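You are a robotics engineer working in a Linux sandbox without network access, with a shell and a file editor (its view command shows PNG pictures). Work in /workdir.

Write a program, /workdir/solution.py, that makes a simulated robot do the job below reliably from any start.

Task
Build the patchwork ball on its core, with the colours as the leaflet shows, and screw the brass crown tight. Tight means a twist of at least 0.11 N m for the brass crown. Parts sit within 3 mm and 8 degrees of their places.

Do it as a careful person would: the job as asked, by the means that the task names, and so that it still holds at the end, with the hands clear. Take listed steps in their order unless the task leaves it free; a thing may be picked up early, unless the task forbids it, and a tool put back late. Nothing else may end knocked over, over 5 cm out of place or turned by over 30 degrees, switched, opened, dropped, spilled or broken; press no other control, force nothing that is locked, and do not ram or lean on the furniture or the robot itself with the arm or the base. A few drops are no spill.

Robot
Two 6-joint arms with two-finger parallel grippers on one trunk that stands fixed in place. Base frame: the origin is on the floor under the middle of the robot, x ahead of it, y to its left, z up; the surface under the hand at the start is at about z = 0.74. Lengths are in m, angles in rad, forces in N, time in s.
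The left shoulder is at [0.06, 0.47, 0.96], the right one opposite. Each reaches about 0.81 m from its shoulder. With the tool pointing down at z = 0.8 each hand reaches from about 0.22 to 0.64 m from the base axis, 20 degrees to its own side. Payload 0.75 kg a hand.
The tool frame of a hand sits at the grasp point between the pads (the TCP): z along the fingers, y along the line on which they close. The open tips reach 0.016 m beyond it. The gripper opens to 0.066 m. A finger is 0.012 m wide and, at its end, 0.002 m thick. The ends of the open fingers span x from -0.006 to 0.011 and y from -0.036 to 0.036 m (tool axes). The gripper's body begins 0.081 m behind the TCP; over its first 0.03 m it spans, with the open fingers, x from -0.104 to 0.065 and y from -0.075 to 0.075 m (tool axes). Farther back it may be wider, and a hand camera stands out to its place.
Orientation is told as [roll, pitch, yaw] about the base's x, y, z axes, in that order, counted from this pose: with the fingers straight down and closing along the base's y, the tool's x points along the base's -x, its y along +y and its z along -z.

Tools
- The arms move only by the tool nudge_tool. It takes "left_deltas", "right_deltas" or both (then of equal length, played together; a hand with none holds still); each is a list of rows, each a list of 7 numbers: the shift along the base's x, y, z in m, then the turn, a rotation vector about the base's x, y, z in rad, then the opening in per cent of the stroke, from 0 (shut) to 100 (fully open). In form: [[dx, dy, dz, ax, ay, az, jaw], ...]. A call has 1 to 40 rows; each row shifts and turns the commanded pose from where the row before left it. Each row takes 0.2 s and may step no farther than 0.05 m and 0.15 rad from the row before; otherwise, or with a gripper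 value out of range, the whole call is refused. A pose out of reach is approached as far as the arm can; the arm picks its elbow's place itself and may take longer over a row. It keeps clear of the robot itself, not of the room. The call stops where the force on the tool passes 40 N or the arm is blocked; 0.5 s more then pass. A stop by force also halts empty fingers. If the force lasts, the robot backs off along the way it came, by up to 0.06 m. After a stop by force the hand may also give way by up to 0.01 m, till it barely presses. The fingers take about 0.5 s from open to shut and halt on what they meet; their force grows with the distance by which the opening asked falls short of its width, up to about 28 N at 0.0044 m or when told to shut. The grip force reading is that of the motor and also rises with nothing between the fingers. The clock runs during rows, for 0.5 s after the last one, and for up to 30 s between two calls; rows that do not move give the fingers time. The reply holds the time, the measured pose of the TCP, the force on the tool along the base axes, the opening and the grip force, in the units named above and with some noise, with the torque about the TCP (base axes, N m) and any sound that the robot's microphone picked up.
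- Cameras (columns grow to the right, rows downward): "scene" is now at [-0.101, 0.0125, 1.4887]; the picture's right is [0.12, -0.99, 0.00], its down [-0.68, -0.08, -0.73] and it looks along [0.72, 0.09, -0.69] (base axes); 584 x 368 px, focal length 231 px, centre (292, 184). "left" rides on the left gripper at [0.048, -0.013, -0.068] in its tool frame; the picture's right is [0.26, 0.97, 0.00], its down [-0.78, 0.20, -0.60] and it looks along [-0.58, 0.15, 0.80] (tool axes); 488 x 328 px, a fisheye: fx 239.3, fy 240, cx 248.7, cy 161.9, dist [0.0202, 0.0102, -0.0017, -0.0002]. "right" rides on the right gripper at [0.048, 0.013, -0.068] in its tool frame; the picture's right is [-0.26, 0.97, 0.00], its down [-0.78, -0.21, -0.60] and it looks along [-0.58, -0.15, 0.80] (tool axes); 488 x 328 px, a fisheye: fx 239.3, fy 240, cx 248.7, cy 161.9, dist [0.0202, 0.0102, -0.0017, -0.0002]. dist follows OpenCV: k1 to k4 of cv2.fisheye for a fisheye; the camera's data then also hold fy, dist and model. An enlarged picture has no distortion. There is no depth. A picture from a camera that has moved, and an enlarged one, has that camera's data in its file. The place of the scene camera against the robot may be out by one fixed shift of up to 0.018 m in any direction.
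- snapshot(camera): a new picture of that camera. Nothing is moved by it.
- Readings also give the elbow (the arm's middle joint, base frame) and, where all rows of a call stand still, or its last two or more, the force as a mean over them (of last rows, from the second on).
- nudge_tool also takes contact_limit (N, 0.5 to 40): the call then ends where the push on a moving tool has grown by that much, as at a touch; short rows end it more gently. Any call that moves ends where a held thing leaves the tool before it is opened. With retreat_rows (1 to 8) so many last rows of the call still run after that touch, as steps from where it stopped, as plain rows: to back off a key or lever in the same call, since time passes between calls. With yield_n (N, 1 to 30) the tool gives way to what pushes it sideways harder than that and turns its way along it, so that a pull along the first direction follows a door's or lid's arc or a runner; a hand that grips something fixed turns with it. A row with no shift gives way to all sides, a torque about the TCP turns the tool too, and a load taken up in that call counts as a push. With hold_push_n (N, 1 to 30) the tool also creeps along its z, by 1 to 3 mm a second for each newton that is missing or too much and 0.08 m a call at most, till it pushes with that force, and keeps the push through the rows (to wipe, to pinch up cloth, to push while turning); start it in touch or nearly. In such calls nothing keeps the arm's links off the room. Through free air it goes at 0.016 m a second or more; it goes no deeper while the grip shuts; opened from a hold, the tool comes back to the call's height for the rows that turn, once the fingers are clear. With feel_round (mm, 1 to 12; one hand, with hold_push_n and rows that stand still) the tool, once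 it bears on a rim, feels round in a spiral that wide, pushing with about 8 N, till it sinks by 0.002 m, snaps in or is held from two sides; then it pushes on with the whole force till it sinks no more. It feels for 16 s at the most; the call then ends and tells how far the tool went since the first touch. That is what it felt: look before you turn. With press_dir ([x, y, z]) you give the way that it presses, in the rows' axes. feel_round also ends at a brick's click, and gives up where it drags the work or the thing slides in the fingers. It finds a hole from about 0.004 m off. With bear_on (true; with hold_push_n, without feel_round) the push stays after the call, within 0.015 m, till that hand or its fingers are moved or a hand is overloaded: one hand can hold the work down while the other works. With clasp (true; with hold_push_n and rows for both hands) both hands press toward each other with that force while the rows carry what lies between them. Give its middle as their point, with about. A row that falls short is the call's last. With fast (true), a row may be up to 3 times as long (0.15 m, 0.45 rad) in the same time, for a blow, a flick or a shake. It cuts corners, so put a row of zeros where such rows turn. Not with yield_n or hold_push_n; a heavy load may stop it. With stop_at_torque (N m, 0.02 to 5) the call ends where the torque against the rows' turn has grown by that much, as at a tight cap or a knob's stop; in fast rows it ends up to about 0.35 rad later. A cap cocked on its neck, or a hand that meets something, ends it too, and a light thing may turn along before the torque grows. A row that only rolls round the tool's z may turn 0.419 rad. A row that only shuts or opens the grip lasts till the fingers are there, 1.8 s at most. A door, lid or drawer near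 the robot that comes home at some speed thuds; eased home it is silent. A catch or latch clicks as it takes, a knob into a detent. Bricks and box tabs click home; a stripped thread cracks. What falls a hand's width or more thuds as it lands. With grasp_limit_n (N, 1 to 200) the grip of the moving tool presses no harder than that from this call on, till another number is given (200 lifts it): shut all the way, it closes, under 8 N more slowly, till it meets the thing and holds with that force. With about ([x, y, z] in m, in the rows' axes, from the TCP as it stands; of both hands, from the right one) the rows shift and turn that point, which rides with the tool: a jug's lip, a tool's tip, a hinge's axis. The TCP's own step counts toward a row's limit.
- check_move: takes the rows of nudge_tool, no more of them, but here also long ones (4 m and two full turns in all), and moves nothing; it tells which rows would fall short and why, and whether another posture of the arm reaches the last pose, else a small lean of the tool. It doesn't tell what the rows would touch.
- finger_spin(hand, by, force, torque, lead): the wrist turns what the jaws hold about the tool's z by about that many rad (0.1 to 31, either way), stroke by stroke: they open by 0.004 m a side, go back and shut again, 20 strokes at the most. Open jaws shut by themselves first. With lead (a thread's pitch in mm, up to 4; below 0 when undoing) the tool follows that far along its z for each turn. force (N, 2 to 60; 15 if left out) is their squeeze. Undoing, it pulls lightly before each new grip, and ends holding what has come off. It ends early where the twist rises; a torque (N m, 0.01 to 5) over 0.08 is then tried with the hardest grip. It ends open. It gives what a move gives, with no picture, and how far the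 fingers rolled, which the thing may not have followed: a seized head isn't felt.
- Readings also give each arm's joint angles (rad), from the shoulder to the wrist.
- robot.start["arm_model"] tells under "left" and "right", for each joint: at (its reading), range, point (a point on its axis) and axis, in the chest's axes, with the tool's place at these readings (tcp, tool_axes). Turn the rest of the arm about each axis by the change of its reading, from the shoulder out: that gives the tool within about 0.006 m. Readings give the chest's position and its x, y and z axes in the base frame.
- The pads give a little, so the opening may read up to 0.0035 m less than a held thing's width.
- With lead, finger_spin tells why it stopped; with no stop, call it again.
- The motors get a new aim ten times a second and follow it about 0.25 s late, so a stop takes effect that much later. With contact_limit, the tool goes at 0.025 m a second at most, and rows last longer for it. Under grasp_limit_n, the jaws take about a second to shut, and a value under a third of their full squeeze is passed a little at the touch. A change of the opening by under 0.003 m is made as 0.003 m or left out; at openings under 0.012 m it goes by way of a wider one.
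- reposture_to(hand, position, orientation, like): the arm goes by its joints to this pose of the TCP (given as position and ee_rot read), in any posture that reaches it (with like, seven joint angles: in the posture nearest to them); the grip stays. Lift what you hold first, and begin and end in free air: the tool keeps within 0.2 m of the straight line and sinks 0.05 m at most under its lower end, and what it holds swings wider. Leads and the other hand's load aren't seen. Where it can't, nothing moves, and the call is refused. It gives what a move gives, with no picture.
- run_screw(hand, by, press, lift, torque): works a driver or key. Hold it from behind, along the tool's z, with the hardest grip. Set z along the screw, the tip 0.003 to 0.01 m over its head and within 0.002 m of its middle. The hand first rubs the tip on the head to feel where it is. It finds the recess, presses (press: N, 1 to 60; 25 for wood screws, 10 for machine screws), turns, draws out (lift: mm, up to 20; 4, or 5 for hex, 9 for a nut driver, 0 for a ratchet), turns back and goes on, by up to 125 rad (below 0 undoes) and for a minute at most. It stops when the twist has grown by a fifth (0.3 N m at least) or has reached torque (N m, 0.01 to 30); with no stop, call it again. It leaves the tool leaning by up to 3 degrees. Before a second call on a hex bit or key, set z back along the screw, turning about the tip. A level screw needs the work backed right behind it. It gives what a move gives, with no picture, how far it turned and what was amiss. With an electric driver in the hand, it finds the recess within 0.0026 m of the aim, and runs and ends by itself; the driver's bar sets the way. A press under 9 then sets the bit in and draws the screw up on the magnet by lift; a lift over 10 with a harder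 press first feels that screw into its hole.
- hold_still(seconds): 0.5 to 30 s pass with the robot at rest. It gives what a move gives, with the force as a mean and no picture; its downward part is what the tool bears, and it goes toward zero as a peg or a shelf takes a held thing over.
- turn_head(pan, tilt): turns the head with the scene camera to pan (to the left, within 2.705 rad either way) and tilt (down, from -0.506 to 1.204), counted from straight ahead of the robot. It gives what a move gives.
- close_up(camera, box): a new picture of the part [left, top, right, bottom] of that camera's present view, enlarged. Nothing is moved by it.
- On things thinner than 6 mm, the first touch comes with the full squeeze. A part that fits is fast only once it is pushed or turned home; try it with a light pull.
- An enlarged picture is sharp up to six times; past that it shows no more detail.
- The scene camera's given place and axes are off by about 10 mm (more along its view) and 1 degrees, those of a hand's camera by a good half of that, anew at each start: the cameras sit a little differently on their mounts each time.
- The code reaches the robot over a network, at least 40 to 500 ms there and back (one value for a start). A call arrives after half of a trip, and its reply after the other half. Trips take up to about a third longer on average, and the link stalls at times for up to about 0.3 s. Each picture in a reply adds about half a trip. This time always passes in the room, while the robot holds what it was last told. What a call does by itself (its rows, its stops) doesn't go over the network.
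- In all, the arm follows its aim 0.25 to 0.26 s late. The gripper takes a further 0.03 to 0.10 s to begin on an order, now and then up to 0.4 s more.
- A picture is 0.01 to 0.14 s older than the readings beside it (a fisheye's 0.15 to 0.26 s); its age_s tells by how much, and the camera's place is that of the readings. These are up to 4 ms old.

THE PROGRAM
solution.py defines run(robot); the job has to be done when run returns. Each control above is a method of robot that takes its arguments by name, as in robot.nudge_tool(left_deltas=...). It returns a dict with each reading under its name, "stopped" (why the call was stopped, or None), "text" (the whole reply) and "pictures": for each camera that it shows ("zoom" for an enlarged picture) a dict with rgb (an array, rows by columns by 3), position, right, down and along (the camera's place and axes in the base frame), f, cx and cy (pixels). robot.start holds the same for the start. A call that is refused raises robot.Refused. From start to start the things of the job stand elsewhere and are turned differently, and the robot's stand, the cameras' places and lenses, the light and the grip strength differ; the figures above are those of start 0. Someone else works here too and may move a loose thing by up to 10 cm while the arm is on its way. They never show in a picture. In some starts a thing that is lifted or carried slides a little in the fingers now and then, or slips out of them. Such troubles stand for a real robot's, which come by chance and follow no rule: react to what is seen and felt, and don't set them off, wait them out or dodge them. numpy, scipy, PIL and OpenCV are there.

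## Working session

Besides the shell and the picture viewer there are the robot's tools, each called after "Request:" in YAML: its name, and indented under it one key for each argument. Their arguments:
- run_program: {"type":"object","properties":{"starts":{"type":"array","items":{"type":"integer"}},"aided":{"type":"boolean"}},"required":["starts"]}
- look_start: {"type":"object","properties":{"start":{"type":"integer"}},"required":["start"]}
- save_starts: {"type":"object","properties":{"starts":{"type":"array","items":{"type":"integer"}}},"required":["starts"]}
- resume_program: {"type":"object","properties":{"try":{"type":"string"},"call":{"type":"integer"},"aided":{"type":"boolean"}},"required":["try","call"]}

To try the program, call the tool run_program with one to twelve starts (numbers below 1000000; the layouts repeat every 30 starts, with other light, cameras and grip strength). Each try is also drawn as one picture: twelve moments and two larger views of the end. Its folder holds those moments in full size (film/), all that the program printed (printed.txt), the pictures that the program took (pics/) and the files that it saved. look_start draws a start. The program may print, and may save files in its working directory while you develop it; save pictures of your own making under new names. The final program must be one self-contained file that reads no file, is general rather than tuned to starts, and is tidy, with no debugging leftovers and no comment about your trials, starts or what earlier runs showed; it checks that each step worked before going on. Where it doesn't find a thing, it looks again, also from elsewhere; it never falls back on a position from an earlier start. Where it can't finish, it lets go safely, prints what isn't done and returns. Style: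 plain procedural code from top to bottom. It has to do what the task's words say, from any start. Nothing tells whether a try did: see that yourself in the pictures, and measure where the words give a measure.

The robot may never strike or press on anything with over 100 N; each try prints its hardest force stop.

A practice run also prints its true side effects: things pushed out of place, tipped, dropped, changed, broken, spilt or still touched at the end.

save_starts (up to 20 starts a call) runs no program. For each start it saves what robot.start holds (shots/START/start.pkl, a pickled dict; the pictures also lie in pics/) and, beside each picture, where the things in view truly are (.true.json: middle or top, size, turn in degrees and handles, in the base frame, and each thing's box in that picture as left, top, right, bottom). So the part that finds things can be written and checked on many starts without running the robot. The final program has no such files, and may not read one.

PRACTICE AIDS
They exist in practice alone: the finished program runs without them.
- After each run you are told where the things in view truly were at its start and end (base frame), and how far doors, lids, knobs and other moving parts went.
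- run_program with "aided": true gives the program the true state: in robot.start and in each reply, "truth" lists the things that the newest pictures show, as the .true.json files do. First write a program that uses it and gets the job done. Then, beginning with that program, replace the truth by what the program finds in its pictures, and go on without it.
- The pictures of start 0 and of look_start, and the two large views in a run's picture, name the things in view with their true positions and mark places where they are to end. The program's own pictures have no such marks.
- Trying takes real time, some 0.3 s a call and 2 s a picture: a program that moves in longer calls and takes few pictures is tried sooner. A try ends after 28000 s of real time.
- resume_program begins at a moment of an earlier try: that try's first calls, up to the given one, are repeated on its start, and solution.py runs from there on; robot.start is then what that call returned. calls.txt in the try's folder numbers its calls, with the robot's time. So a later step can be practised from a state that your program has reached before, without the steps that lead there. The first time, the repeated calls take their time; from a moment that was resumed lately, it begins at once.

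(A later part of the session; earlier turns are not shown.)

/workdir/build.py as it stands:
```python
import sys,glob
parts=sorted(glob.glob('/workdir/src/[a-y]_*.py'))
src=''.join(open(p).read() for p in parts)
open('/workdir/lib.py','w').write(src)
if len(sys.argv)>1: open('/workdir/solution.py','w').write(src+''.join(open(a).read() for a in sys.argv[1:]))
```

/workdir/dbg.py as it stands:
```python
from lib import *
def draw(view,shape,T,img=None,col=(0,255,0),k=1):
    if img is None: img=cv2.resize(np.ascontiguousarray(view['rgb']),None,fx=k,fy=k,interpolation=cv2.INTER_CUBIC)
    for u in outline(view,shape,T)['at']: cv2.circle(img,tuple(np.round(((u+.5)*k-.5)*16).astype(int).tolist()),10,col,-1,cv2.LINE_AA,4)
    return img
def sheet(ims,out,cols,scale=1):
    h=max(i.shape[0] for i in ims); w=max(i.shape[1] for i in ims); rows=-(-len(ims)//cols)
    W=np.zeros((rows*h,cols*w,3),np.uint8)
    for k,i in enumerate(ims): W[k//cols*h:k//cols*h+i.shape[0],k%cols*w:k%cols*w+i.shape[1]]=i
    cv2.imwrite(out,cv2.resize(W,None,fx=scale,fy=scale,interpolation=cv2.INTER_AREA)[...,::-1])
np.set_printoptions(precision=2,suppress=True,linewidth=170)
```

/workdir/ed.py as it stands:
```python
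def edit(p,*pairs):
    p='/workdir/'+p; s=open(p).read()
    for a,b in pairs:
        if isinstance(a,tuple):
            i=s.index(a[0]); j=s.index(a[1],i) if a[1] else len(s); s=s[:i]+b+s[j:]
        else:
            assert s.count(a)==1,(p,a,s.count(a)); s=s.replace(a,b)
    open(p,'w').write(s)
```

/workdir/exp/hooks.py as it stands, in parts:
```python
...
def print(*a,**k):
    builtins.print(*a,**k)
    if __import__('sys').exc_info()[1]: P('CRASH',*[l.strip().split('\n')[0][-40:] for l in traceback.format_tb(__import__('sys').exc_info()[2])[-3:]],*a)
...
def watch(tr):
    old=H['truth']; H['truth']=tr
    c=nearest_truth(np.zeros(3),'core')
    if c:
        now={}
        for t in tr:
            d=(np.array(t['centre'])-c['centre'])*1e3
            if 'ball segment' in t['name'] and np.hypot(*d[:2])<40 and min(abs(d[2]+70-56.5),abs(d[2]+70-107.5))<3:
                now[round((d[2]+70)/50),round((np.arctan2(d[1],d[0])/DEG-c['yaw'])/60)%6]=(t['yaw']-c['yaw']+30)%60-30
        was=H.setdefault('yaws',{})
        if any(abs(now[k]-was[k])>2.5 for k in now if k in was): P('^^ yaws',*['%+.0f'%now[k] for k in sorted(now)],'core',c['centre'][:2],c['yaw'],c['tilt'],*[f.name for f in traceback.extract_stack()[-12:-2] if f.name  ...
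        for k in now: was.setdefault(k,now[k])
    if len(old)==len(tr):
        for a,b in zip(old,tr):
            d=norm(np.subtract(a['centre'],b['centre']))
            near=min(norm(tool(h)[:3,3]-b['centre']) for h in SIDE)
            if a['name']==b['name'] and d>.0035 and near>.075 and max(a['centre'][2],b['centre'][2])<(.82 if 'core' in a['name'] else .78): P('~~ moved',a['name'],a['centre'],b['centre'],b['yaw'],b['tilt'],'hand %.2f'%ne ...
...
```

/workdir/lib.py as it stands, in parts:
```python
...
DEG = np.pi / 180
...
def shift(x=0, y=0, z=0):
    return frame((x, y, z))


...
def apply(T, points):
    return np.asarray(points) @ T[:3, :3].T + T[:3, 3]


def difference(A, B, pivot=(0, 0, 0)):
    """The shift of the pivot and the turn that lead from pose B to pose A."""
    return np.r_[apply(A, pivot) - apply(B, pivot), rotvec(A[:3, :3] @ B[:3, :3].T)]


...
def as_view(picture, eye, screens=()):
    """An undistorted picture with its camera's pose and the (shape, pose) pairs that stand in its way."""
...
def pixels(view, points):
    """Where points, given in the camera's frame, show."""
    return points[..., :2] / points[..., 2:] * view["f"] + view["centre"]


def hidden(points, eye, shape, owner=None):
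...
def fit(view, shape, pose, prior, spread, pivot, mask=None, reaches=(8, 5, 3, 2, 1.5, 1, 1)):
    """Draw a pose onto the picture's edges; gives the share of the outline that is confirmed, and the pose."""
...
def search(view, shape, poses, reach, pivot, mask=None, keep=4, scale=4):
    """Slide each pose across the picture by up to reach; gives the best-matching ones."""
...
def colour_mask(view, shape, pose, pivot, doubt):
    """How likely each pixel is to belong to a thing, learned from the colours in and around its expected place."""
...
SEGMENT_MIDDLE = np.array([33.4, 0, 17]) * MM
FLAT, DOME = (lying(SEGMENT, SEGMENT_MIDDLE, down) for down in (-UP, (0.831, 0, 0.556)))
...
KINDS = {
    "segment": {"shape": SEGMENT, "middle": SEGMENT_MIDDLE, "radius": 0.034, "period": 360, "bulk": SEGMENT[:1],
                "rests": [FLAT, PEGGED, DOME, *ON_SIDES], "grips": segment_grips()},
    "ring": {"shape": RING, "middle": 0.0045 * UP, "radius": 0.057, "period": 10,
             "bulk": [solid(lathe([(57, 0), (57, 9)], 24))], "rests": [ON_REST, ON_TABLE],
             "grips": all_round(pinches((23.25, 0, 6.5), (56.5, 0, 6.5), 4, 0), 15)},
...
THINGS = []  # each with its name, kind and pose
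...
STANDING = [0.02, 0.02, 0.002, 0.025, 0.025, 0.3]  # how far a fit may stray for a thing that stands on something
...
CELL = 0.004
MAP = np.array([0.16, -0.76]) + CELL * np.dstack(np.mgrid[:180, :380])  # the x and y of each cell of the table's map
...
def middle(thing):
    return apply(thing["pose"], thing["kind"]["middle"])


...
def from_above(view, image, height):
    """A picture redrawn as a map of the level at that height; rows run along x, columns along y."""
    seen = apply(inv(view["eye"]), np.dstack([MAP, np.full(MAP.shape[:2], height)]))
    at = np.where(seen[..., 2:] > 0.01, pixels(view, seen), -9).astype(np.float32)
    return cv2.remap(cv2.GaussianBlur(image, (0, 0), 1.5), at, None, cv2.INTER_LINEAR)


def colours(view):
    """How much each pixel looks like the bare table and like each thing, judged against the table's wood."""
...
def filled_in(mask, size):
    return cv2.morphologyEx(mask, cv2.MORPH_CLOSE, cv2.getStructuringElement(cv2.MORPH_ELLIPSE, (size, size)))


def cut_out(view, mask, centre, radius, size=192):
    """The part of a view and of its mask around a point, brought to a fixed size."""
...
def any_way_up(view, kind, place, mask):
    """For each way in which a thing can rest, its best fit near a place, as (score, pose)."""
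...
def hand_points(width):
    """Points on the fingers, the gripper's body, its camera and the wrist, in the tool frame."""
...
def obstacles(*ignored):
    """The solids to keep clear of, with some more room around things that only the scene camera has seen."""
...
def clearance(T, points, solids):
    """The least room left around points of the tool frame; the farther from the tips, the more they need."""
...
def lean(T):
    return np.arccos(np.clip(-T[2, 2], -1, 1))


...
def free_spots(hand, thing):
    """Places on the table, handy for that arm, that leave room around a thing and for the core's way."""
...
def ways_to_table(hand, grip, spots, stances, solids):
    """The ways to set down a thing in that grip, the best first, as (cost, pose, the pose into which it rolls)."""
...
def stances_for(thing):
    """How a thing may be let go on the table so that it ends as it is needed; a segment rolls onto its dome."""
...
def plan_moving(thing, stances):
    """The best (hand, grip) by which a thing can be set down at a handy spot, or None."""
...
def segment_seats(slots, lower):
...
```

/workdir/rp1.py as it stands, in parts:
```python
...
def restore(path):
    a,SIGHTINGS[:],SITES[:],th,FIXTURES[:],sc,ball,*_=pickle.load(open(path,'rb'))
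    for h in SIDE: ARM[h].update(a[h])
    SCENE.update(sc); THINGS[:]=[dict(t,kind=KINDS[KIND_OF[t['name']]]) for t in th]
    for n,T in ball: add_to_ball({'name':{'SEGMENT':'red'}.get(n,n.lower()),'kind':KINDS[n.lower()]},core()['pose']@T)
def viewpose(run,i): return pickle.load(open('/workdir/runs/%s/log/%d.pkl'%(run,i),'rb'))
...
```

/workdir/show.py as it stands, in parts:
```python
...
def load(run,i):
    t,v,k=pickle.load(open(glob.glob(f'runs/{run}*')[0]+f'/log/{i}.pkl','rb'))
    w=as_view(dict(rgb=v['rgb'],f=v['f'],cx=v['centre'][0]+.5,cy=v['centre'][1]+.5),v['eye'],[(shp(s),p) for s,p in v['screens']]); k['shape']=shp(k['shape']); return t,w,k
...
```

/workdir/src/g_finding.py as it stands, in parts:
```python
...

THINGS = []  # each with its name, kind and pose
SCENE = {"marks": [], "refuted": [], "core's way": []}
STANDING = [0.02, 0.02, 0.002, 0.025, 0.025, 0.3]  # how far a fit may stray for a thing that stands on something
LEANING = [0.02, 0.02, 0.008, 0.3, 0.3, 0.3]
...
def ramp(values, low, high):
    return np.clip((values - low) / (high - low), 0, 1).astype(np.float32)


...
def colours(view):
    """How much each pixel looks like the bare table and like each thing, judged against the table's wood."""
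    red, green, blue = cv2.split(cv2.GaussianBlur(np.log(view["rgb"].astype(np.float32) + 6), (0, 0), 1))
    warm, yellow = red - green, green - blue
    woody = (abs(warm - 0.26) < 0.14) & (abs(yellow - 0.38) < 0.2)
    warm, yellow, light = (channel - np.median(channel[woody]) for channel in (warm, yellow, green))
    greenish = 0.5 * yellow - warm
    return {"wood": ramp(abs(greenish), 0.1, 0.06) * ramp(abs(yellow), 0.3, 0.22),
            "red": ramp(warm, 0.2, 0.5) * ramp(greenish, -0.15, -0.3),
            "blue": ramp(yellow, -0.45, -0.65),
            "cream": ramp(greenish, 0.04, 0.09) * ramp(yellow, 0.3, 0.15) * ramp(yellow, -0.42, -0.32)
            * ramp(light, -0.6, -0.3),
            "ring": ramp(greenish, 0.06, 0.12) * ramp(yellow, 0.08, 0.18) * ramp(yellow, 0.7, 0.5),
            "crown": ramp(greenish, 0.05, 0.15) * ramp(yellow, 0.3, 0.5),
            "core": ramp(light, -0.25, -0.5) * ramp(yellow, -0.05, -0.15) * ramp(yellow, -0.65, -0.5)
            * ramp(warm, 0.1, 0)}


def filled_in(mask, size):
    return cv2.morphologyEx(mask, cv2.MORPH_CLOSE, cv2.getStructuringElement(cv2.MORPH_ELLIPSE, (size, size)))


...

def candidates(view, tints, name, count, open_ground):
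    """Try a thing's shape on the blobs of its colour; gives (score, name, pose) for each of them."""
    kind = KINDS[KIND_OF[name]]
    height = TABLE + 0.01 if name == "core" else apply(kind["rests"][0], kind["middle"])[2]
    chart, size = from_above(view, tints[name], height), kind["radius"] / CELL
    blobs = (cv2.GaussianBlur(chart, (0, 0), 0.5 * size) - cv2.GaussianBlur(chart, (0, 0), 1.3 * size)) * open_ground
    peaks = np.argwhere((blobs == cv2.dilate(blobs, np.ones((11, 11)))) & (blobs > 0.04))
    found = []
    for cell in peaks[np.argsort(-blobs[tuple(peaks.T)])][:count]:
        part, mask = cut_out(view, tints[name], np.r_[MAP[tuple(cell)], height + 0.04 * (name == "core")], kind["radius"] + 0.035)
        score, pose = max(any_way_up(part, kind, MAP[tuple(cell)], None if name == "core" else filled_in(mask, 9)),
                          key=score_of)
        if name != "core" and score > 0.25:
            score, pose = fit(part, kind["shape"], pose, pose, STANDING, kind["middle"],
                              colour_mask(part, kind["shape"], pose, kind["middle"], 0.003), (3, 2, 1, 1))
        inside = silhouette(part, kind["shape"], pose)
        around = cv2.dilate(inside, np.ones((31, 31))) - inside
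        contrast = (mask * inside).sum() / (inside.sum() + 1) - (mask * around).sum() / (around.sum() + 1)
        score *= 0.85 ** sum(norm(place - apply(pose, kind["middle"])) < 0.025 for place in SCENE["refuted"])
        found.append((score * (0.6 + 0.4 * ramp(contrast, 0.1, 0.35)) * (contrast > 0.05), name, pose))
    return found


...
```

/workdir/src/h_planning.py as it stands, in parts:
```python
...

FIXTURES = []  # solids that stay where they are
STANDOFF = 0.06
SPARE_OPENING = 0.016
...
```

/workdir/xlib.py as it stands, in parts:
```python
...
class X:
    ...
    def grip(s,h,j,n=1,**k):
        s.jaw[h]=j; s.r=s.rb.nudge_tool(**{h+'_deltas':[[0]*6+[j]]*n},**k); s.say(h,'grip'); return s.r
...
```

View /workdir/pics/a.png

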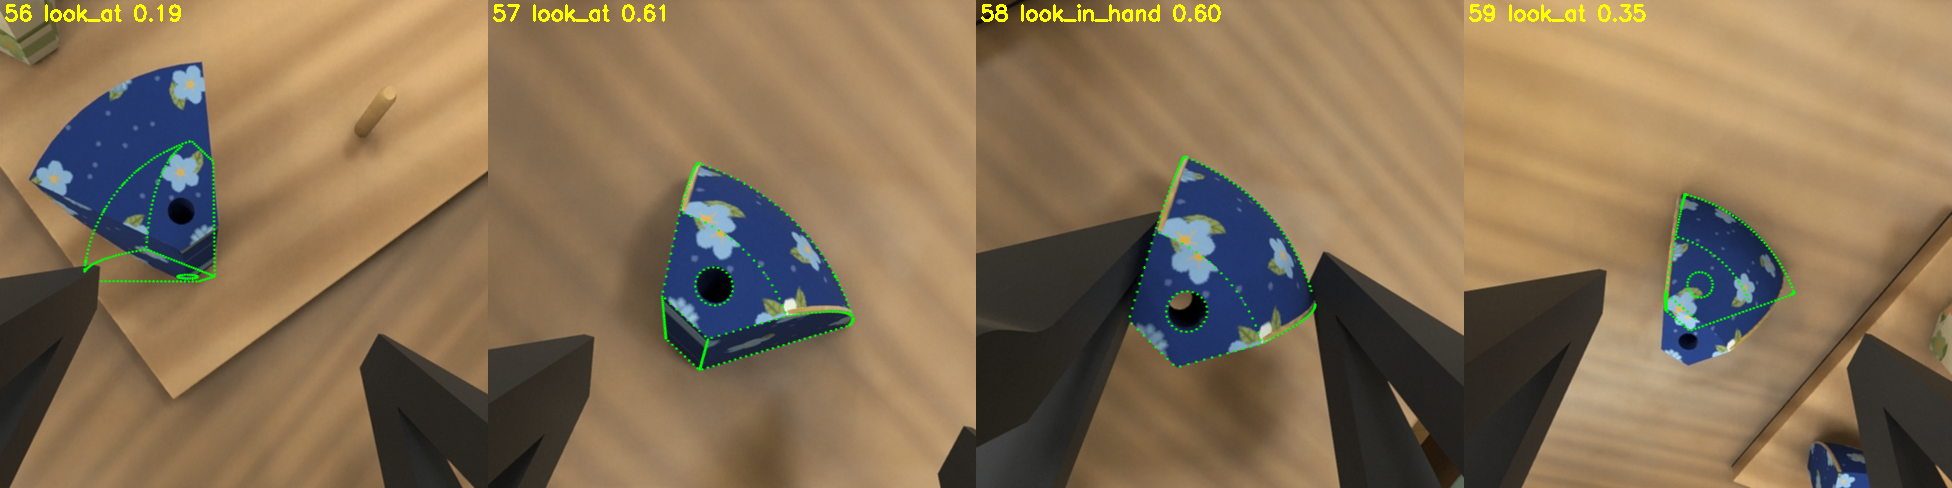

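```bash
cd /workdir && cat rp1.py | head -20; cat mock2.py | head -40
```

```text
import pickle,lib; from lib import *
np.set_printoptions(precision=2,suppress=True,linewidth=170)
def restore(path):
    a,SIGHTINGS[:],SITES[:],th,FIXTURES[:],sc,ball,*_=pickle.load(open(path,'rb'))
    for h in SIDE: ARM[h].update(a[h])
    SCENE.update(sc); THINGS[:]=[dict(t,kind=KINDS[KIND_OF[t['name']]]) for t in th]
    for n,T in ball: add_to_ball({'name':{'SEGMENT':'red'}.get(n,n.lower()),'kind':KINDS[n.lower()]},core()['pose']@T)
def viewpose(run,i): return pickle.load(open('/workdir/runs/%s/log/%d.pkl'%(run,i),'rb'))
if __name__=='__main__':
    restore('runs/047_start38/state11.pkl')
    t=next(t for t in THINGS if t['name']=='cream'); tag,v,d=viewpose('047_start38',113); T=v['screens'][0][1]
    lib.tool=lambda h:T
    t.update(grip={'pose':inv(d['T'])@T,'width':.0433,'cost':.6},pose=None); ARM['right']['load']=t
    t['seats']=segment_seats((4,),False)
    goal=plan_setting_down('right',t,stances_for('cream',False))@t['grip']['pose']
    print('goal',goal[:3,3],inverse('right',goal)); q=inverse('right',T); print('start',q)
    for b in route('right',shift(z=.03)@goal):
        for s in np.linspace(0,1,int(abs(b-q).max()/.15+abs(b-q)[:3].max()/.1)+2)[1:]:
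            F=forward('right',q+(b-q)*s); Pp=F@inv(t['grip']['pose'])
            print(q+(b-q)*s,apply(Pp,SEGMENT_MIDDLE)*1e3,'under %.0f'%((apply(Pp,corners_of(SEGMENT))[:,2].min()-TABLE)*1e3),'clear %.0f'%(1e3*clearance(F,apply(inv(t['grip']['pose']),corners_of(SEGMENT)),obstacles())),'tilt %.0f'%(np.arccos(Pp[2,2])/DEG))
from mock import *
up=sys.argv[1]=='lower'
for place in eval(sys.argv[2]):
  for rn,rest in (('side',ON_SIDES[0]),('dome',DOME),('flat',FLAT)):
    if rn=='flat' and not up: continue
    out=[]
    for yaw in range(0,360,45):
        setup(8); t=next(t for t in THINGS if t['name']=='cream'); THINGS[:]=[core(),t]; core()['pose']=shift(.29,0,TABLE)
        t.update(pose=shift(*place)@about_z(yaw*DEG)@rest,doubt=.004)
        try: fit_part(None,'cream',segment_seats((1,),up),up)
        except RuntimeError as e: LOG.append('FAIL')
        out.append(''.join(LOG).replace('cre',''))
    print(sys.argv[1],place,rn,*out,flush=True)
```

```bash
cd /workdir && cat > t1.py <<'EOF'
from rp1 import *
import time
restore('runs/055_start20/state4.pkl')
bl=[t for t in THINGS if t['name']=='blue']
for t in bl: print(middle(t),t['pose'][2,2])
t=next(t for t in bl if middle(t)[1]>.5); t['seats']=segment_seats((1,4),True)
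t['pose']=viewpose('055_start20',57)[2]['T']; t['doubt']=.004
st=stances_for(t); hand,grip=plan_moving(t,st)
print(hand,grip['cost'],grip['width'],lean(t['pose']@grip['pose'])/DEG,[round(lean(s@grip['pose'])/DEG,1) for s in st])
tag,v,d=viewpose('055_start20',58); T=v['screens'][0][1]; g2=dict(grip,pose=inv(d['T'])@T)
print([round(lean(s@g2['pose'])/DEG,1) for s in st], difference(g2['pose'],grip['pose'])*[1e3,1e3,1e3,57,57,57])
for g in grip,g2:
    print(len(list(ways_to_table(hand,g,free_spots(hand,t),st,obstacles(t)))),[round(clearance(shift(z=.001)@s@g['pose'],hand_points(g['width']+.01),[])*1e3,1) for s in st])
EOF
OMP_NUM_THREADS=1 python3 t1.py
```

```text
[0.44 0.6  0.76] 0.9999711490920407
[0.56 0.56 0.76] 0.9999837707492746
[0.46 0.28 0.76] -0.01756672232697321
left 0.64 0.043287743504466736 35.320717527957534 [np.float64(92.7), np.float64(117.5), np.float64(140.6), np.float64(69.7), np.float64(50.8)]
[np.float64(92.7), np.float64(117.3), np.float64(140.1), np.float64(70.0), np.float64(51.3)] [ 1.36  0.89  0.71 -1.1  -1.33  4.71]
12 [np.float64(-84.4), np.float64(-123.8), np.float64(-172.3), np.float64(-42.8), np.float64(1.4)]
0 [np.float64(-89.2), np.float64(-125.3), np.float64(-172.2), np.float64(-47.0), np.float64(-1.8)]
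```

```bash
cd /workdir && cat > t2.py <<'EOF'
from rp1 import *
import glob,sys
v,truth=pickle.load(open('runs/055_start20/survey11.pkl','rb'))
view=as_view({'rgb':v['rgb'],'f':v['f'],'cx':v['centre'][0]+.5,'cy':v['centre'][1]+.5},v['eye'])
tints=colours(view); kind=KINDS['segment']
for t in truth:
    if 'ball segment' in t['name'] and t['centre'][2]>.77:
        name=t['name'].split()[0]; height=apply(FLAT,SEGMENT_MIDDLE)[2]
        chart,size=from_above(view,tints[name],height),kind['radius']/CELL
        blobs=cv2.GaussianBlur(chart,(0,0),.5*size)-cv2.GaussianBlur(chart,(0,0),1.3*size)
        near=norm(MAP-np.add(t['centre'][:2],[.035,.005]),axis=2)<.04
        cell=np.unravel_index((blobs*near).argmax(),blobs.shape)
        part,mask=cut_out(view,tints[name],np.r_[MAP[cell],height],.069)
        fits=any_way_up(part,kind,MAP[cell],filled_in(mask,9))
        print(name,t['centre'],MAP[cell],[('%.2f'%s) for s,p in fits],apply(fits[1][1],SEGMENT_MIDDLE))
EOF
OMP_NUM_THREADS=1 python3 t2.py; ls runs/*/survey1[01].pkl | wc -l
```

```text
red [0.376, 0.375, 0.773] [0.42 0.4 ] ['0.48', '0.65', '0.49', '0.62', '0.52'] [0.4  0.38 0.78]
blue [0.441, 0.274, 0.773] [0.49 0.28] ['0.45', '0.54', '0.49', '0.58', '0.49'] [0.46 0.27 0.78]
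cream [0.398, 0.452, 0.773] [0.44 0.48] ['0.42', '0.52', '0.41', '0.56', '0.44'] [0.42 0.46 0.78]
red [0.484, 0.428, 0.773] [0.54 0.46] ['0.48', '0.63', '0.46', '0.55', '0.51'] [0.51 0.44 0.78]
blue [0.463, 0.351, 0.773] [0.51 0.37] ['0.46', '0.61', '0.41', '0.57', '0.52'] [0.49 0.35 0.78]
cream [0.355, 0.298, 0.773] [0.4  0.31] ['0.41', '0.54', '0.47', '0.57', '0.45'] [0.37 0.3  0.78]
40
```

```bash
cd /workdir && cat > t2.py <<'EOF'
from rp1 import *
import glob,sys
kind=KINDS['segment']; res=[]
fs=sorted(glob.glob('runs/05[15]*/survey1[01].pkl'))
for f in fs[int(sys.argv[1])::2]:
  v,truth=pickle.load(open(f,'rb'))
  view=as_view({'rgb':v['rgb'],'f':v['f'],'cx':v['centre'][0]+.5,'cy':v['centre'][1]+.5},v['eye'])
  tints=colours(view); m1=[];m2=[]
  for t in truth:
    if 'ball segment' in t['name']:
        peg=t['centre'][2]>.77
        name=t['name'].split()[0]; height=apply(FLAT,SEGMENT_MIDDLE)[2]
        chart,size=from_above(view,tints[name],height),kind['radius']/CELL
        blobs=cv2.GaussianBlur(chart,(0,0),.5*size)-cv2.GaussianBlur(chart,(0,0),1.3*size)
        near=norm(MAP-np.add(t['centre'][:2],[.025*peg,.005*peg]),axis=2)<.045
        cell=np.unravel_index((blobs*near).argmax(),blobs.shape)
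        part,mask=cut_out(view,tints[name],np.r_[MAP[cell],height],.069)
        fits=any_way_up(part,kind,MAP[cell],filled_in(mask,9))
        f2=[fit(part,kind['shape'],p,p,STANDING,kind['middle'],colour_mask(part,kind['shape'],p,kind['middle'],0.003),(3,2,1,1)) for s,p in fits]
        for m,ff in((m1,fits),(m2,f2)):
            s=[x[0] for x in ff]; r=s.pop(int(peg)); m.append(round(100*(r-max(s))))
  print(f[5:16],sorted(m1)[:4],sorted(m2)[:4],flush=True)
EOF
(OMP_NUM_THREADS=1 python3 t2.py 0 & OMP_NUM_THREADS=1 python3 t2.py 1; wait) | sort
```

```text
051_start35 [4, 4, 10, 13] [3, 3, 8, 14]
051_start38 [6, 7, 11, 12] [7, 9, 11, 11]
051_start47 [11, 14, 14, 14] [13, 13, 13, 15]
051_start53 [12, 13, 13, 14] [13, 14, 15, 15]
051_start54 [5, 9, 10, 10] [5, 9, 9, 12]
051_start55 [10, 16, 16, 17] [9, 13, 14, 16]
055_start14 [4, 8, 9, 10] [5, 6, 10, 10]
055_start16 [11, 13, 14, 14] [11, 13, 13, 15]
055_start18 [15, 16, 16, 17] [13, 14, 14, 15]
055_start20 [-4, -4, -3, 3] [-5, -2, 3, 3]
055_start21 [7, 10, 10, 10] [9, 10, 10, 14]
055_start22 [2, 2, 6, 7] [1, 3, 3, 6]
055_start26 [7, 14, 16, 17] [7, 14, 15, 15]
055_start28 [9, 9, 9, 10] [4, 7, 10, 12]
055_start32 [11, 12, 14, 14] [10, 11, 13, 15]
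055_start33 [6, 10, 10, 14] [6, 9, 11, 14]
```

```bash
cd /workdir && sed -n 5,70p src/c_vision.py; sed -n 186,195p src/c_vision.py; sed -n 1,60p src/b_models.py | grep -v '^$' | head -64; cat show.py | head -12
```

```text
def stated_camera(picture):
    axes = np.c_[picture["right"], picture["down"], picture["along"]]
    return frame(picture["position"], Rotation.from_matrix(axes).as_matrix())


def as_view(picture, eye, screens=()):
    """An undistorted picture with its camera's pose and the (shape, pose) pairs that stand in its way."""
    logs = np.log(picture["rgb"].astype(np.float32) + 12)
    red, green, blue = cv2.split(logs)
    tones = cv2.merge([logs.mean(2), 1.5 * (red - blue), 2.5 * (green - (red + blue) / 2)])
    return {"rgb": picture["rgb"], "tones": tones, "f": picture["f"], "eye": eye, "screens": list(screens),
            "centre": np.array([picture["cx"], picture["cy"]]) - 0.5}


def pixels(view, points):
    """Where points, given in the camera's frame, show."""
    return points[..., :2] / points[..., 2:] * view["f"] + view["centre"]


def hidden(points, eye, shape, owner=None):
    covered = np.zeros(len(points), bool)
    rays = eye - points
    rays /= norm(rays, axis=1)[:, None]
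    for k, part in enumerate(shape):
        if part["planes"] is None:
            continue
        to_middle = part["middle"] - points
        near = ~covered & ((to_middle ** 2).sum(1) - (to_middle * rays).sum(1) ** 2 < part["radius"] ** 2)
        if owner is not None:
            near &= owner != k
        if near.any():
            normals, offsets = part["planes"][:, :3], part["planes"][:, 3]
            slope = rays[near] @ normals.T + 1e-12
            meet = -(points[near] @ normals.T + offsets) / slope
            enter, leave = np.where(slope < 0, meet, -1).max(1), np.where(slope > 0, meet, 9).min(1)
            covered[near] = np.maximum(enter, 0.4 * MM) < leave
    return covered


def outline(view, shape, pose):
    """The visible edge points of a shape: their places, pixels, outward picture normals and weights."""
    T = inv(view["eye"]) @ pose
    eye = inv(T)[:3, 3]
    edges = np.vstack([part["edges"] for part in shape])
    owner = np.concatenate([np.full(len(part["edges"]), k) for k, part in enumerate(shape)])
    rays = eye - edges[:, :3]
    rays /= norm(rays, axis=1)[:, None]
    first, second = (rays * edges[:, 6:9]).sum(1), (rays * edges[:, 9:12]).sum(1)
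    border = (first > 0) != (second > 0)
    seen = apply(T, edges[:, :3])
    at = pixels(view, seen)
    keep = border | ((first > 0.1) & (second > 0.1) & (edges[:, 12] > 0))
    keep &= (seen[:, 2] > 0.01) & (at > 3).all(1) & (at < np.array(view["rgb"].shape[1::-1]) - 4).all(1)
    keep[keep] = ~hidden(edges[keep, :3], eye, shape, owner[keep])
    for screen, place in view["screens"]:
        into = inv(place) @ view["eye"]
        keep[keep] = ~hidden(apply(into, seen[keep]), into[:3, 3], screen)
    edges, seen, at = edges[keep], seen[keep], at[keep]
    along = pixels(view, seen + edges[:, 3:6] @ T[:3, :3].T * 1e-4) - at
    length = norm(along, axis=1) + 1e-12
    across = np.c_[along[:, 1], -along[:, 0]] / length[:, None]
    outward = pixels(view, seen + (edges[:, 6:9] + edges[:, 9:12]) @ T[:3, :3].T * 1e-4) - at
    across *= np.where((across * outward).sum(1) < 0, -1, 1)[:, None]
    return {"points": edges[:, :3], "seen": seen, "at": at, "across": across, "border": border[keep],
            "weight": np.minimum(1, length * seen[:, 2] / view["f"] / 1e-4)}

def silhouette(view, shape, pose):
    filled = np.zeros(view["rgb"].shape[:2], np.uint8)
    for part in shape:
        if part["planes"] is not None:
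            corners = apply(inv(view["eye"]) @ pose, part["corners"])
            corners[:, 2] = np.maximum(corners[:, 2], 0.005)
            cv2.fillConvexPoly(filled, cv2.convexHull(pixels(view, corners).round().astype(np.int32)), 1)
    return filled


# ---------------------------------------------------------------- shapes (sizes in mm, as convex solids)
def circle(radius, z, count, at=(0, 0), phase=0):
    angles = phase + np.arange(count) * 2 * np.pi / count
    return np.c_[at[0] + radius * np.cos(angles), at[1] + radius * np.sin(angles), np.full(count, z)]
def lathe(profile, count, at=(0, 0), phase=0):
    return np.vstack([circle(radius, z, count, at, phase) for radius, z in profile])
def solid(corners, spacing=1.5, crease=20):
    """A convex solid with its edges sampled as rows of place, direction, two face normals and sharpness."""
    corners = np.array(corners) * MM
    hull = ConvexHull(corners)
    edges = []
    for i, (triangle, neighbours) in enumerate(zip(hull.simplices, hull.neighbors)):
        for k, j in enumerate(neighbours):
            first, second = hull.equations[i, :3], hull.equations[j, :3]
            if j < i or first @ second > 0.99999:
                continue
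            a, b = corners[np.delete(triangle, k)]
            count = max(1, round(norm(b - a) / spacing / MM))
            edges += [np.r_[a + t * (b - a), (b - a) / norm(b - a), first, second, first @ second < np.cos(crease * DEG)]
                      for t in (np.arange(count) + 0.5) / count]
    middle = corners.mean(0)
    return {"edges": np.array(edges), "planes": np.unique(hull.equations.round(6), axis=0), "corners": corners,
            "middle": middle, "radius": norm(corners - middle, axis=1).max()}
def hole_rim(radius, z, facing, at=(0, 0), count=24):
    normals = np.tile([0, 0, facing], (count, 1))
    along = circle(1, 0, count, phase=np.pi / 2)
    return {"edges": np.c_[circle(radius, z, count, at) * MM, along, normals, normals, np.ones(count)], "planes": None}
def block(x, y, z):
    return solid([(a, b, c) for a in x for b in y for c in z], 1000)
def moved(shape, T):
    """The same shape, told in another frame."""
    parts = []
    for part in shape:
        edges = part["edges"].copy()
        edges[:, :3] = apply(T, edges[:, :3])
        edges[:, 3:12] = (edges[:, 3:12].reshape(-1, 3) @ T[:3, :3].T).reshape(-1, 9)
        parts.append(dict(part, edges=edges))
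        if part["planes"] is not None:
            parts[-1].update(planes=part["planes"] @ inv(T), corners=apply(T, part["corners"]), middle=apply(T, part["middle"]))
    return parts
def segment_arc(z):
    """Points along a segment's round side at the height z."""
    radius = np.sqrt(56.73 ** 2 - (z + 6.1) ** 2)
    half = 30 * DEG - np.arcsin(1.3 / radius)
    return [[radius * np.cos(angle) - 1.25, radius * np.sin(angle), z] for angle in np.linspace(-half, half, 11)]
from dbg import *; import pickle,sys,glob,lib
def shp(s):
    if isinstance(s,str): return getattr(lib,s)
    if isinstance(s,tuple): return CORE+[p for n,T in s[1] for p in moved(getattr(lib,n),T)]
    return s
def load(run,i):
    t,v,k=pickle.load(open(glob.glob(f'runs/{run}*')[0]+f'/log/{i}.pkl','rb'))
    w=as_view(dict(rgb=v['rgb'],f=v['f'],cx=v['centre'][0]+.5,cy=v['centre'][1]+.5),v['eye'],[(shp(s),p) for s,p in v['screens']]); k['shape']=shp(k['shape']); return t,w,k
if __name__=='__main__':
    ims=[]
    for i in eval(sys.argv[2]):
        t,v,k=load(sys.argv[1],i); im=draw(v,k['shape'],k['T']) if len(sys.argv)<6 else v['rgb'].copy(); cv2.putText(im,f'{i} {t} {k["score"]:.2f}',(4,20),0,.7,(255,255,0),2); ims.append(im)
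```

```bash
cd /workdir && python3 - <<'EOF'
from ed import edit
edit('src/g_finding.py',
("def filled_in(mask, size):",'''def colour_share(view, name, shape, pose):
    """How much of what can be seen of a shape has the colour that goes with the name."""
    points = np.vstack([0.75 * part["corners"] + 0.25 * part["middle"] for part in shape if part["planes"] is not None])
    seen = apply(inv(view["eye"]) @ pose, points)
    for screen, place in view["screens"]:
        into = inv(place) @ view["eye"]
        seen = seen[~hidden(apply(into, seen), into[:3, 3], screen)]
    columns, rows = pixels(view, seen).round().astype(int).T
    inside = (columns >= 0) & (rows >= 0) & (columns < view["rgb"].shape[1]) & (rows < view["rgb"].shape[0])
    return colours(view)[name][rows[inside], columns[inside]].sum() / (inside.sum() + 5)


def filled_in(mask, size):'''),
("def candidates(view,",'''def plausibility(kind, pose):
    """Less where a closer look found nothing, and for a thing that lies toppled before any has been handled."""
    strikes = sum(norm(place - apply(pose, kind["middle"])) < 0.025 for place in SCENE["refuted"])
    return 0.85 ** (strikes + (not FIXTURES and abs(pose[2, 2]) < 0.9))


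def candidates(view,'''),
("""        score, pose = max(any_way_up(part, kind, MAP[tuple(cell)], None if name == "core" else filled_in(mask, 9)),
                          key=score_of)
""","""        fits = any_way_up(part, kind, MAP[tuple(cell)], None if name == "core" else filled_in(mask, 9))
        score, pose = max(fits, key=lambda found: found[0] * plausibility(kind, found[1]))
"""),
("""        score *= 0.85 ** sum(norm(place - apply(pose, kind["middle"])) < 0.025 for place in SCENE["refuted"])
""","""        score *= plausibility(kind, pose)
"""),
("THINGS = []  # each with its name, kind and pose\n","THINGS = []  # each with its name, kind and pose\nFIXTURES = []  # solids that stay where they are\n"))
edit('src/h_planning.py',("FIXTURES = []  # solids that stay where they are\n",""))
EOF
python3 build.py; cat > t3.py <<'EOF'
from show import *
import re,warnings
res={}
for f in sorted(glob.glob('runs/05[15]*/log.txt'))[int(sys.argv[1])::2]:
    run=f.split('/')[1]; stage=0
    for l in open(f):
        if '===== fit_part' in l: name=l.split()[-1]; stage+=1
        m=re.search(r'#(\d+) check_core',l)
        if m: cc=int(m.group(1))
        m=re.search(r'#(\d+) INSPECT \[',l)
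        if m:
            t,v,k=load(run,int(m.group(1))); a=lib.colour_share(v,name,k['shape'],k['T'])
            t,v2,k2=load(run,cc); b=lib.colour_share(v2,name,k['shape'],k['T'])
            res.setdefault((name,'low' if stage<7 else 'up'),[]).append((a,b,run[-2:]+'#'+m.group(1)))
for k,r in sorted(res.items()):
    print(k,'pos',['%.2f %s'%(a,n) for a,b,n in sorted(r)[:3]],'med %.2f'%np.median([a for a,b,n in r]),'neg',['%.2f %s'%(b,n) for a,b,n in sorted(r,key=lambda x:-x[1])[:3]])
EOF
(OMP_NUM_THREADS=1 python3 t3.py 0 & OMP_NUM_THREADS=1 python3 t3.py 1; wait) 2>&1 | sort
```

```text
('blue', 'low') pos ['0.73 55#51', '0.79 38#56', '0.82 16#51'] med 0.84 neg ['0.02 33#48', '0.01 16#51', '0.01 22#50']
('blue', 'low') pos ['0.81 18#45', '0.82 14#50', '0.82 54#45'] med 0.84 neg ['0.00 35#37', '0.00 35#46', '0.00 47#45']
('blue', 'up') pos ['0.67 35#73', '0.74 35#74', '0.74 14#77'] med 0.75 neg ['0.02 14#86', '0.02 47#90', '0.02 18#78']
('blue', 'up') pos ['0.73 53#80', '0.73 55#89', '0.73 53#79'] med 0.76 neg ['0.00 38#83', '0.00 38#92', '0.00 53#78']
('cream', 'low') pos ['0.00 20#104', '0.50 38#68', '0.52 33#64'] med 0.71 neg ['0.36 16#63', '0.30 55#67', '0.26 38#68']
('cream', 'low') pos ['0.68 14#59', '0.70 32#62', '0.70 54#57'] med 0.72 neg ['0.50 32#62', '0.43 21#66', '0.23 32#56']
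('cream', 'up') pos ['0.39 38#108', '0.44 20#131', '0.50 20#145'] med 0.73 neg ['0.14 22#105', '0.10 28#99', '0.09 38#108']
('cream', 'up') pos ['0.67 18#84', '0.70 21#105', '0.71 54#102'] med 0.77 neg ['0.31 32#93', '0.15 18#90', '0.14 47#102']
('red', 'low') pos ['0.74 53#30', '0.74 20#49', '0.75 53#36'] med 0.77 neg ['0.14 16#33', '0.11 33#36', '0.06 33#30']
('red', 'low') pos ['0.76 54#33', '0.76 21#46', '0.77 32#38'] med 0.79 neg ['0.09 32#38', '0.03 54#39', '0.00 35#25']
('red', 'up') pos ['0.00 28#122', '0.75 20#151', '0.75 20#168'] med 0.78 neg ['0.02 16#102', '0.01 33#116', '0.00 38#117']
('red', 'up') pos ['0.75 32#118', '0.78 35#102', '0.78 18#96'] med 0.79 neg ['0.04 47#111', '0.02 35#102', '0.00 35#108']
('ring', 'up') pos ['0.85 14#71', '0.95 32#72', '0.96 54#69'] med 0.96 neg ['0.05 14#71', '0.02 54#69', '0.02 32#72']
('ring', 'up') pos ['0.97 28#78', '0.97 53#72', '0.97 16#72'] med 0.98 neg ['0.02 28#78', '0.02 33#73', '0.01 53#72']
```

```bash
cd /workdir && cat > t4.py <<'EOF'
from show import *
ims=[];ims2=[]
for run,i,j in (('055_start20',104,104),('051_start38',108,108),('055_start20',131,131),('055_start32',62,59),('055_start21',66,63)):
    t,v,k=load(run,i); t2,v2,k2=load(run,j); print(t2)
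    im=draw(v2,k['shape'],k['T']); ims.append(cv2.resize(im,(360,360))); ims2.append(cv2.resize(np.dstack([lib.colours(v2)[n] for n in('red','cream','blue')])*255,(360,360)).astype(np.uint8))
cv2.imwrite('pics/a.png',np.vstack([np.hstack(ims),np.hstack(ims2)])[...,::-1])
EOF
python3 t4.py 2>&1 | tr '\n' ' '; grep -B8 -A3 "#104 INSPECT" runs/055_start20/log.txt | cut -c1-150
```

```text
inspect inspect inspect check_core check_core  444  826   #99 check_core n1 0.69 [-2.3  1.1 -0.5] [-0.1  0.1  0.3] err [-8.7  0.4 -0.5] lean 49
 446  829   #100 look_in_hand n1 0.38 [0.1 0.  2.5] [ 0.2  5.  -0.3] err [-8.4  0.8 -1.2] lean 50
 446  829   #101 look_in_hand n44 0.42 [0.4 4.  1.7] [-17.5   9.9   0.9] err [-8.2  0.7 -2. ] lean 50
 451  843   stirred -0.0,0.5|13(2) -1.3,-0.4|9(1) -0.5,1.3|6(2) -0.6,0.7|4(3) -0.7,0.1|-0(2)
 452  843   #102 look_in_hand n1 0.36 [0.1 1.  3.1] [-1.9  7.4 -1.7] err [-7.5  1.1 -1.3] lean 50
 452  843   #103 look_in_hand n44 0.44 [0.3 4.9 2.5] [-19.7   9.2  -0.1] err [-6.9  0.9 -2. ] lean 50
 457  859   stirred -0.8,0.2|28(2) -1.4,1.2|16(3) -0.3,0.6|3(4) 0.7,0.4|3(7) 1.3,0.5|2(8) 1.0,0.9|0(8)
 457  859  threaded (-60, 56)
 460  862  #104 INSPECT [-0.5  0.   1.9  0.2  0.4 -2. ] | TRUE cream r 34 az -2 z 57 yaw -2 tilt 180
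 460  862  CHECKPOINT 7
 460  862  ===== fit_part ring
 460  862  TAKE ring right at [ 578.3 -133.4  769.2] lean 1 cost 0.0 q [ 0.6  1.   0.8 -0.   1.3  1.7]
```

View /workdir/pics/a.png

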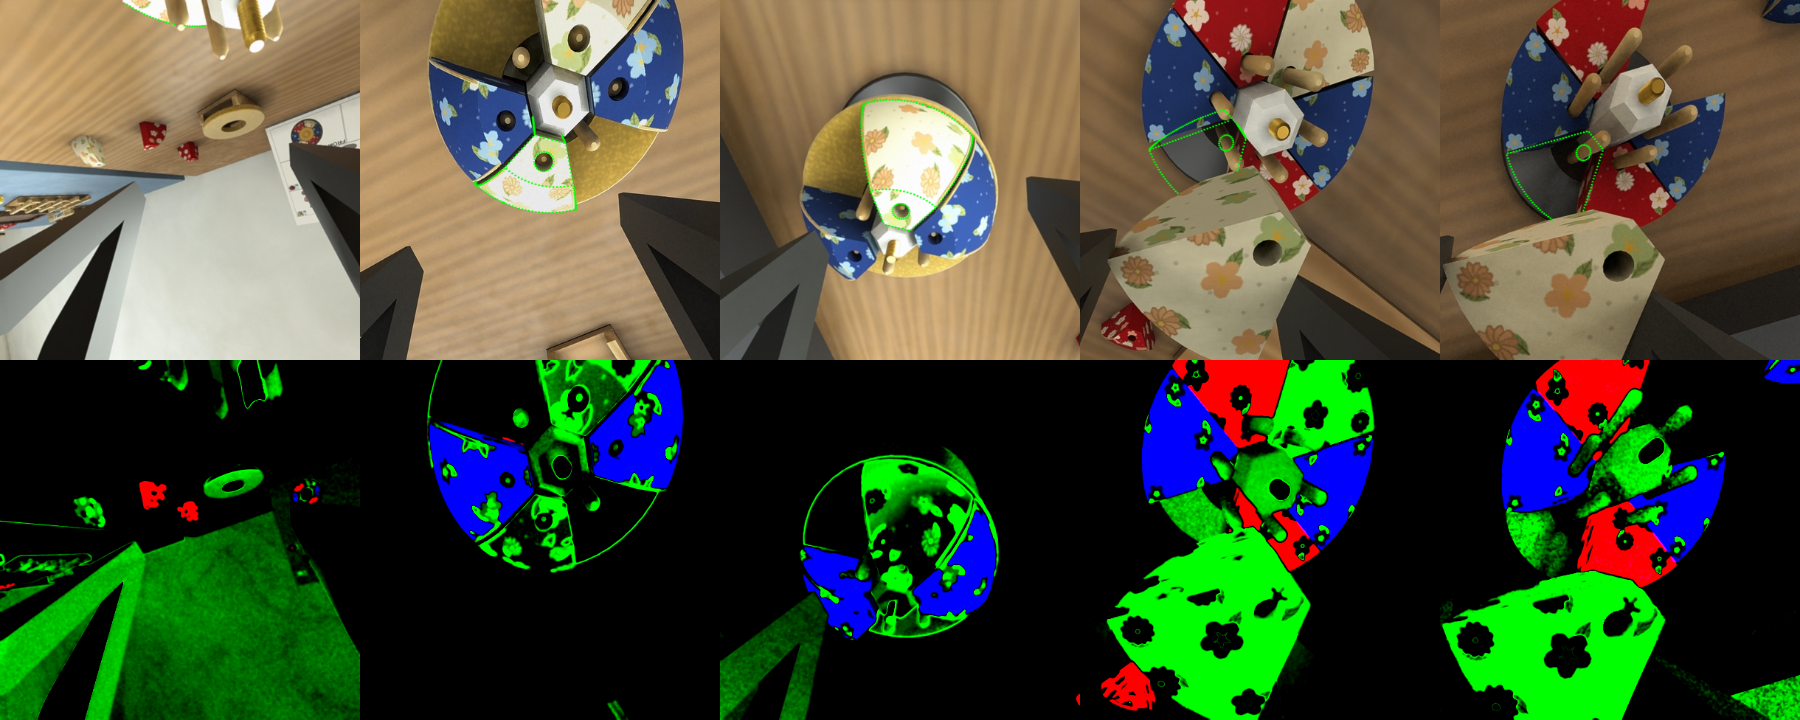

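```bash
cd /workdir && python3 - <<'EOF'
from ed import edit
edit('src/g_finding.py',
("""            "ring": ramp(greenish, 0.06""","""            "pale": ramp(light, -0.1, 0.1) * ramp(yellow, 0.1, 0) * ramp(yellow, -0.6, -0.5),
            "ring": ramp(greenish, 0.06"""),
("    return colours(view)[name][rows[inside], columns[inside]].sum() / (inside.sum() + 5)",
 "    tint = colours(view)[\"pale\" if name == \"cream\" else name]\n    return tint[rows[inside], columns[inside]].sum() / max(inside.sum(), 0.3 * len(points))"))
EOF
python3 build.py; sed -i "s/runs\/05\[15\]\*/runs\/0[45][157]*/" t3.py; (OMP_NUM_THREADS=1 python3 t3.py 0 & OMP_NUM_THREADS=1 python3 t3.py 1; wait) 2>&1 | sort
```

```text
('blue', 'low') pos ['0.64 55#51', '0.82 38#56', '0.85 57#51'] med 0.87 neg ['0.02 33#48', '0.01 16#51', '0.01 22#50']
('blue', 'low') pos ['0.84 18#45', '0.86 54#45', '0.86 21#58'] med 0.87 neg ['0.00 40#49', '0.00 t1#52', '0.00 t1#58']
('blue', 'up') pos ['0.59 57#87', '0.75 38#93', '0.76 53#80'] med 0.79 neg ['0.03 38#103', '0.02 38#104', '0.02 38#105']
('blue', 'up') pos ['0.70 35#73', '0.76 35#74', '0.77 14#77'] med 0.79 neg ['0.12 t1#82', '0.02 14#86', '0.02 47#90']
('cream', 'low') pos ['0.16 20#104', '0.74 57#63', '0.76 28#63'] med 0.84 neg ['0.48 55#67', '0.46 33#64', '0.35 22#62']
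('cream', 'low') pos ['0.74 14#59', '0.74 54#57', '0.78 21#66'] med 0.82 neg ['0.24 21#72', '0.22 40#61', '0.16 t1#70']
('cream', 'up') pos ['0.70 38#98', '0.75 57#93', '0.77 16#90'] med 0.85 neg ['0.13 22#96', '0.03 28#99', '0.02 57#93']
('cream', 'up') pos ['0.74 18#84', '0.74 54#102', '0.76 21#99'] med 0.84 neg ['0.33 47#96', '0.13 21#105', '0.08 18#90']
('red', 'low') pos ['0.77 53#30', '0.78 38#43', '0.78 20#49'] med 0.80 neg ['0.05 16#33', '0.05 38#44', '0.03 33#36']
('red', 'low') pos ['0.79 40#37', '0.79 54#33', '0.80 21#46'] med 0.82 neg ['0.06 32#38', '0.01 54#39', '0.00 t1#40']
('red', 'up') pos ['0.00 28#122', '0.78 20#151', '0.78 20#168'] med 0.82 neg ['0.02 16#102', '0.02 33#116', '0.00 38#117']
('red', 'up') pos ['0.78 32#118', '0.79 t1#121', '0.81 35#102'] med 0.82 neg ['0.02 35#102', '0.02 47#111', '0.02 t1#115']
('ring', 'up') pos ['0.86 14#71', '0.97 32#72', '0.98 54#69'] med 0.98 neg ['0.05 14#71', '0.03 54#69', '0.02 40#68']
('ring', 'up') pos ['0.99 28#78', '0.99 53#72', '0.99 16#72'] med 1.00 neg ['0.03 57#75', '0.02 28#78', '0.02 33#73']
```

```bash
cd /workdir && for w in sight_core check_core refind_core; do echo $w; cat runs/0[45][157]*/log.txt | grep " $w n" | sed 's/.* n[0-9]* \(0\.[0-9]*\).*/\1/' | sort -n | awk '{a[NR]=$1} END{for(i=1;i<=14&&i<=NR;i++)printf "%s ",a[i]; print "... med",a[int(NR/2)],"n",NR}'; done; cat runs/0[45][157]*/log.txt | grep -A1 "TAKE core" | grep look_at | sed 's/.* n[0-9]* \(0\.[0-9]*\).*/\1/' | sort -n | head -12 | tr '\n' ' '; echo; grep -H " check_core n1 0.[0-4]" runs/0[45][157]*/log.txt | cut -c6-150 | head; grep -n "import" src/a_geometry.py
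```

```text
sight_core
0.24 0.34 0.36 0.39 0.46 0.49 0.49 0.54 0.63 0.65 0.66 0.66 0.66 0.66 ... med 0.73 n 322
check_core
0.33 0.54 0.54 0.54 0.54 0.56 0.56 0.57 0.57 0.58 0.59 0.60 0.61 0.61 ... med 0.68 n 291
refind_core
0.60 0.65 0.68 0.68 0.69 0.69 0.71 0.71 0.71 0.73 0.73 ... med 0.69 n 11
0.19 0.26 0.43 0.43 0.43 0.50 0.68 0.71 0.71 0.71 0.71 0.71 
051_start38/log.txt: 539 1123   #134 check_core n1 0.33 [ 6.9 -8.9 -0.2] [0.  0.  0.1] err [  3.3 -34.6  -1.2] lean 6
1:from itertools import islice
3:import cv2
4:import numpy as np
5:from numpy.linalg import inv, norm
6:from scipy.ndimage import gaussian_filter
7:from scipy.optimize import least_squares
8:from scipy.sparse import csr_matrix
9:from scipy.sparse.csgraph import dijkstra
10:from scipy.spatial import ConvexHull
11:from scipy.spatial.transform import Rotation
```

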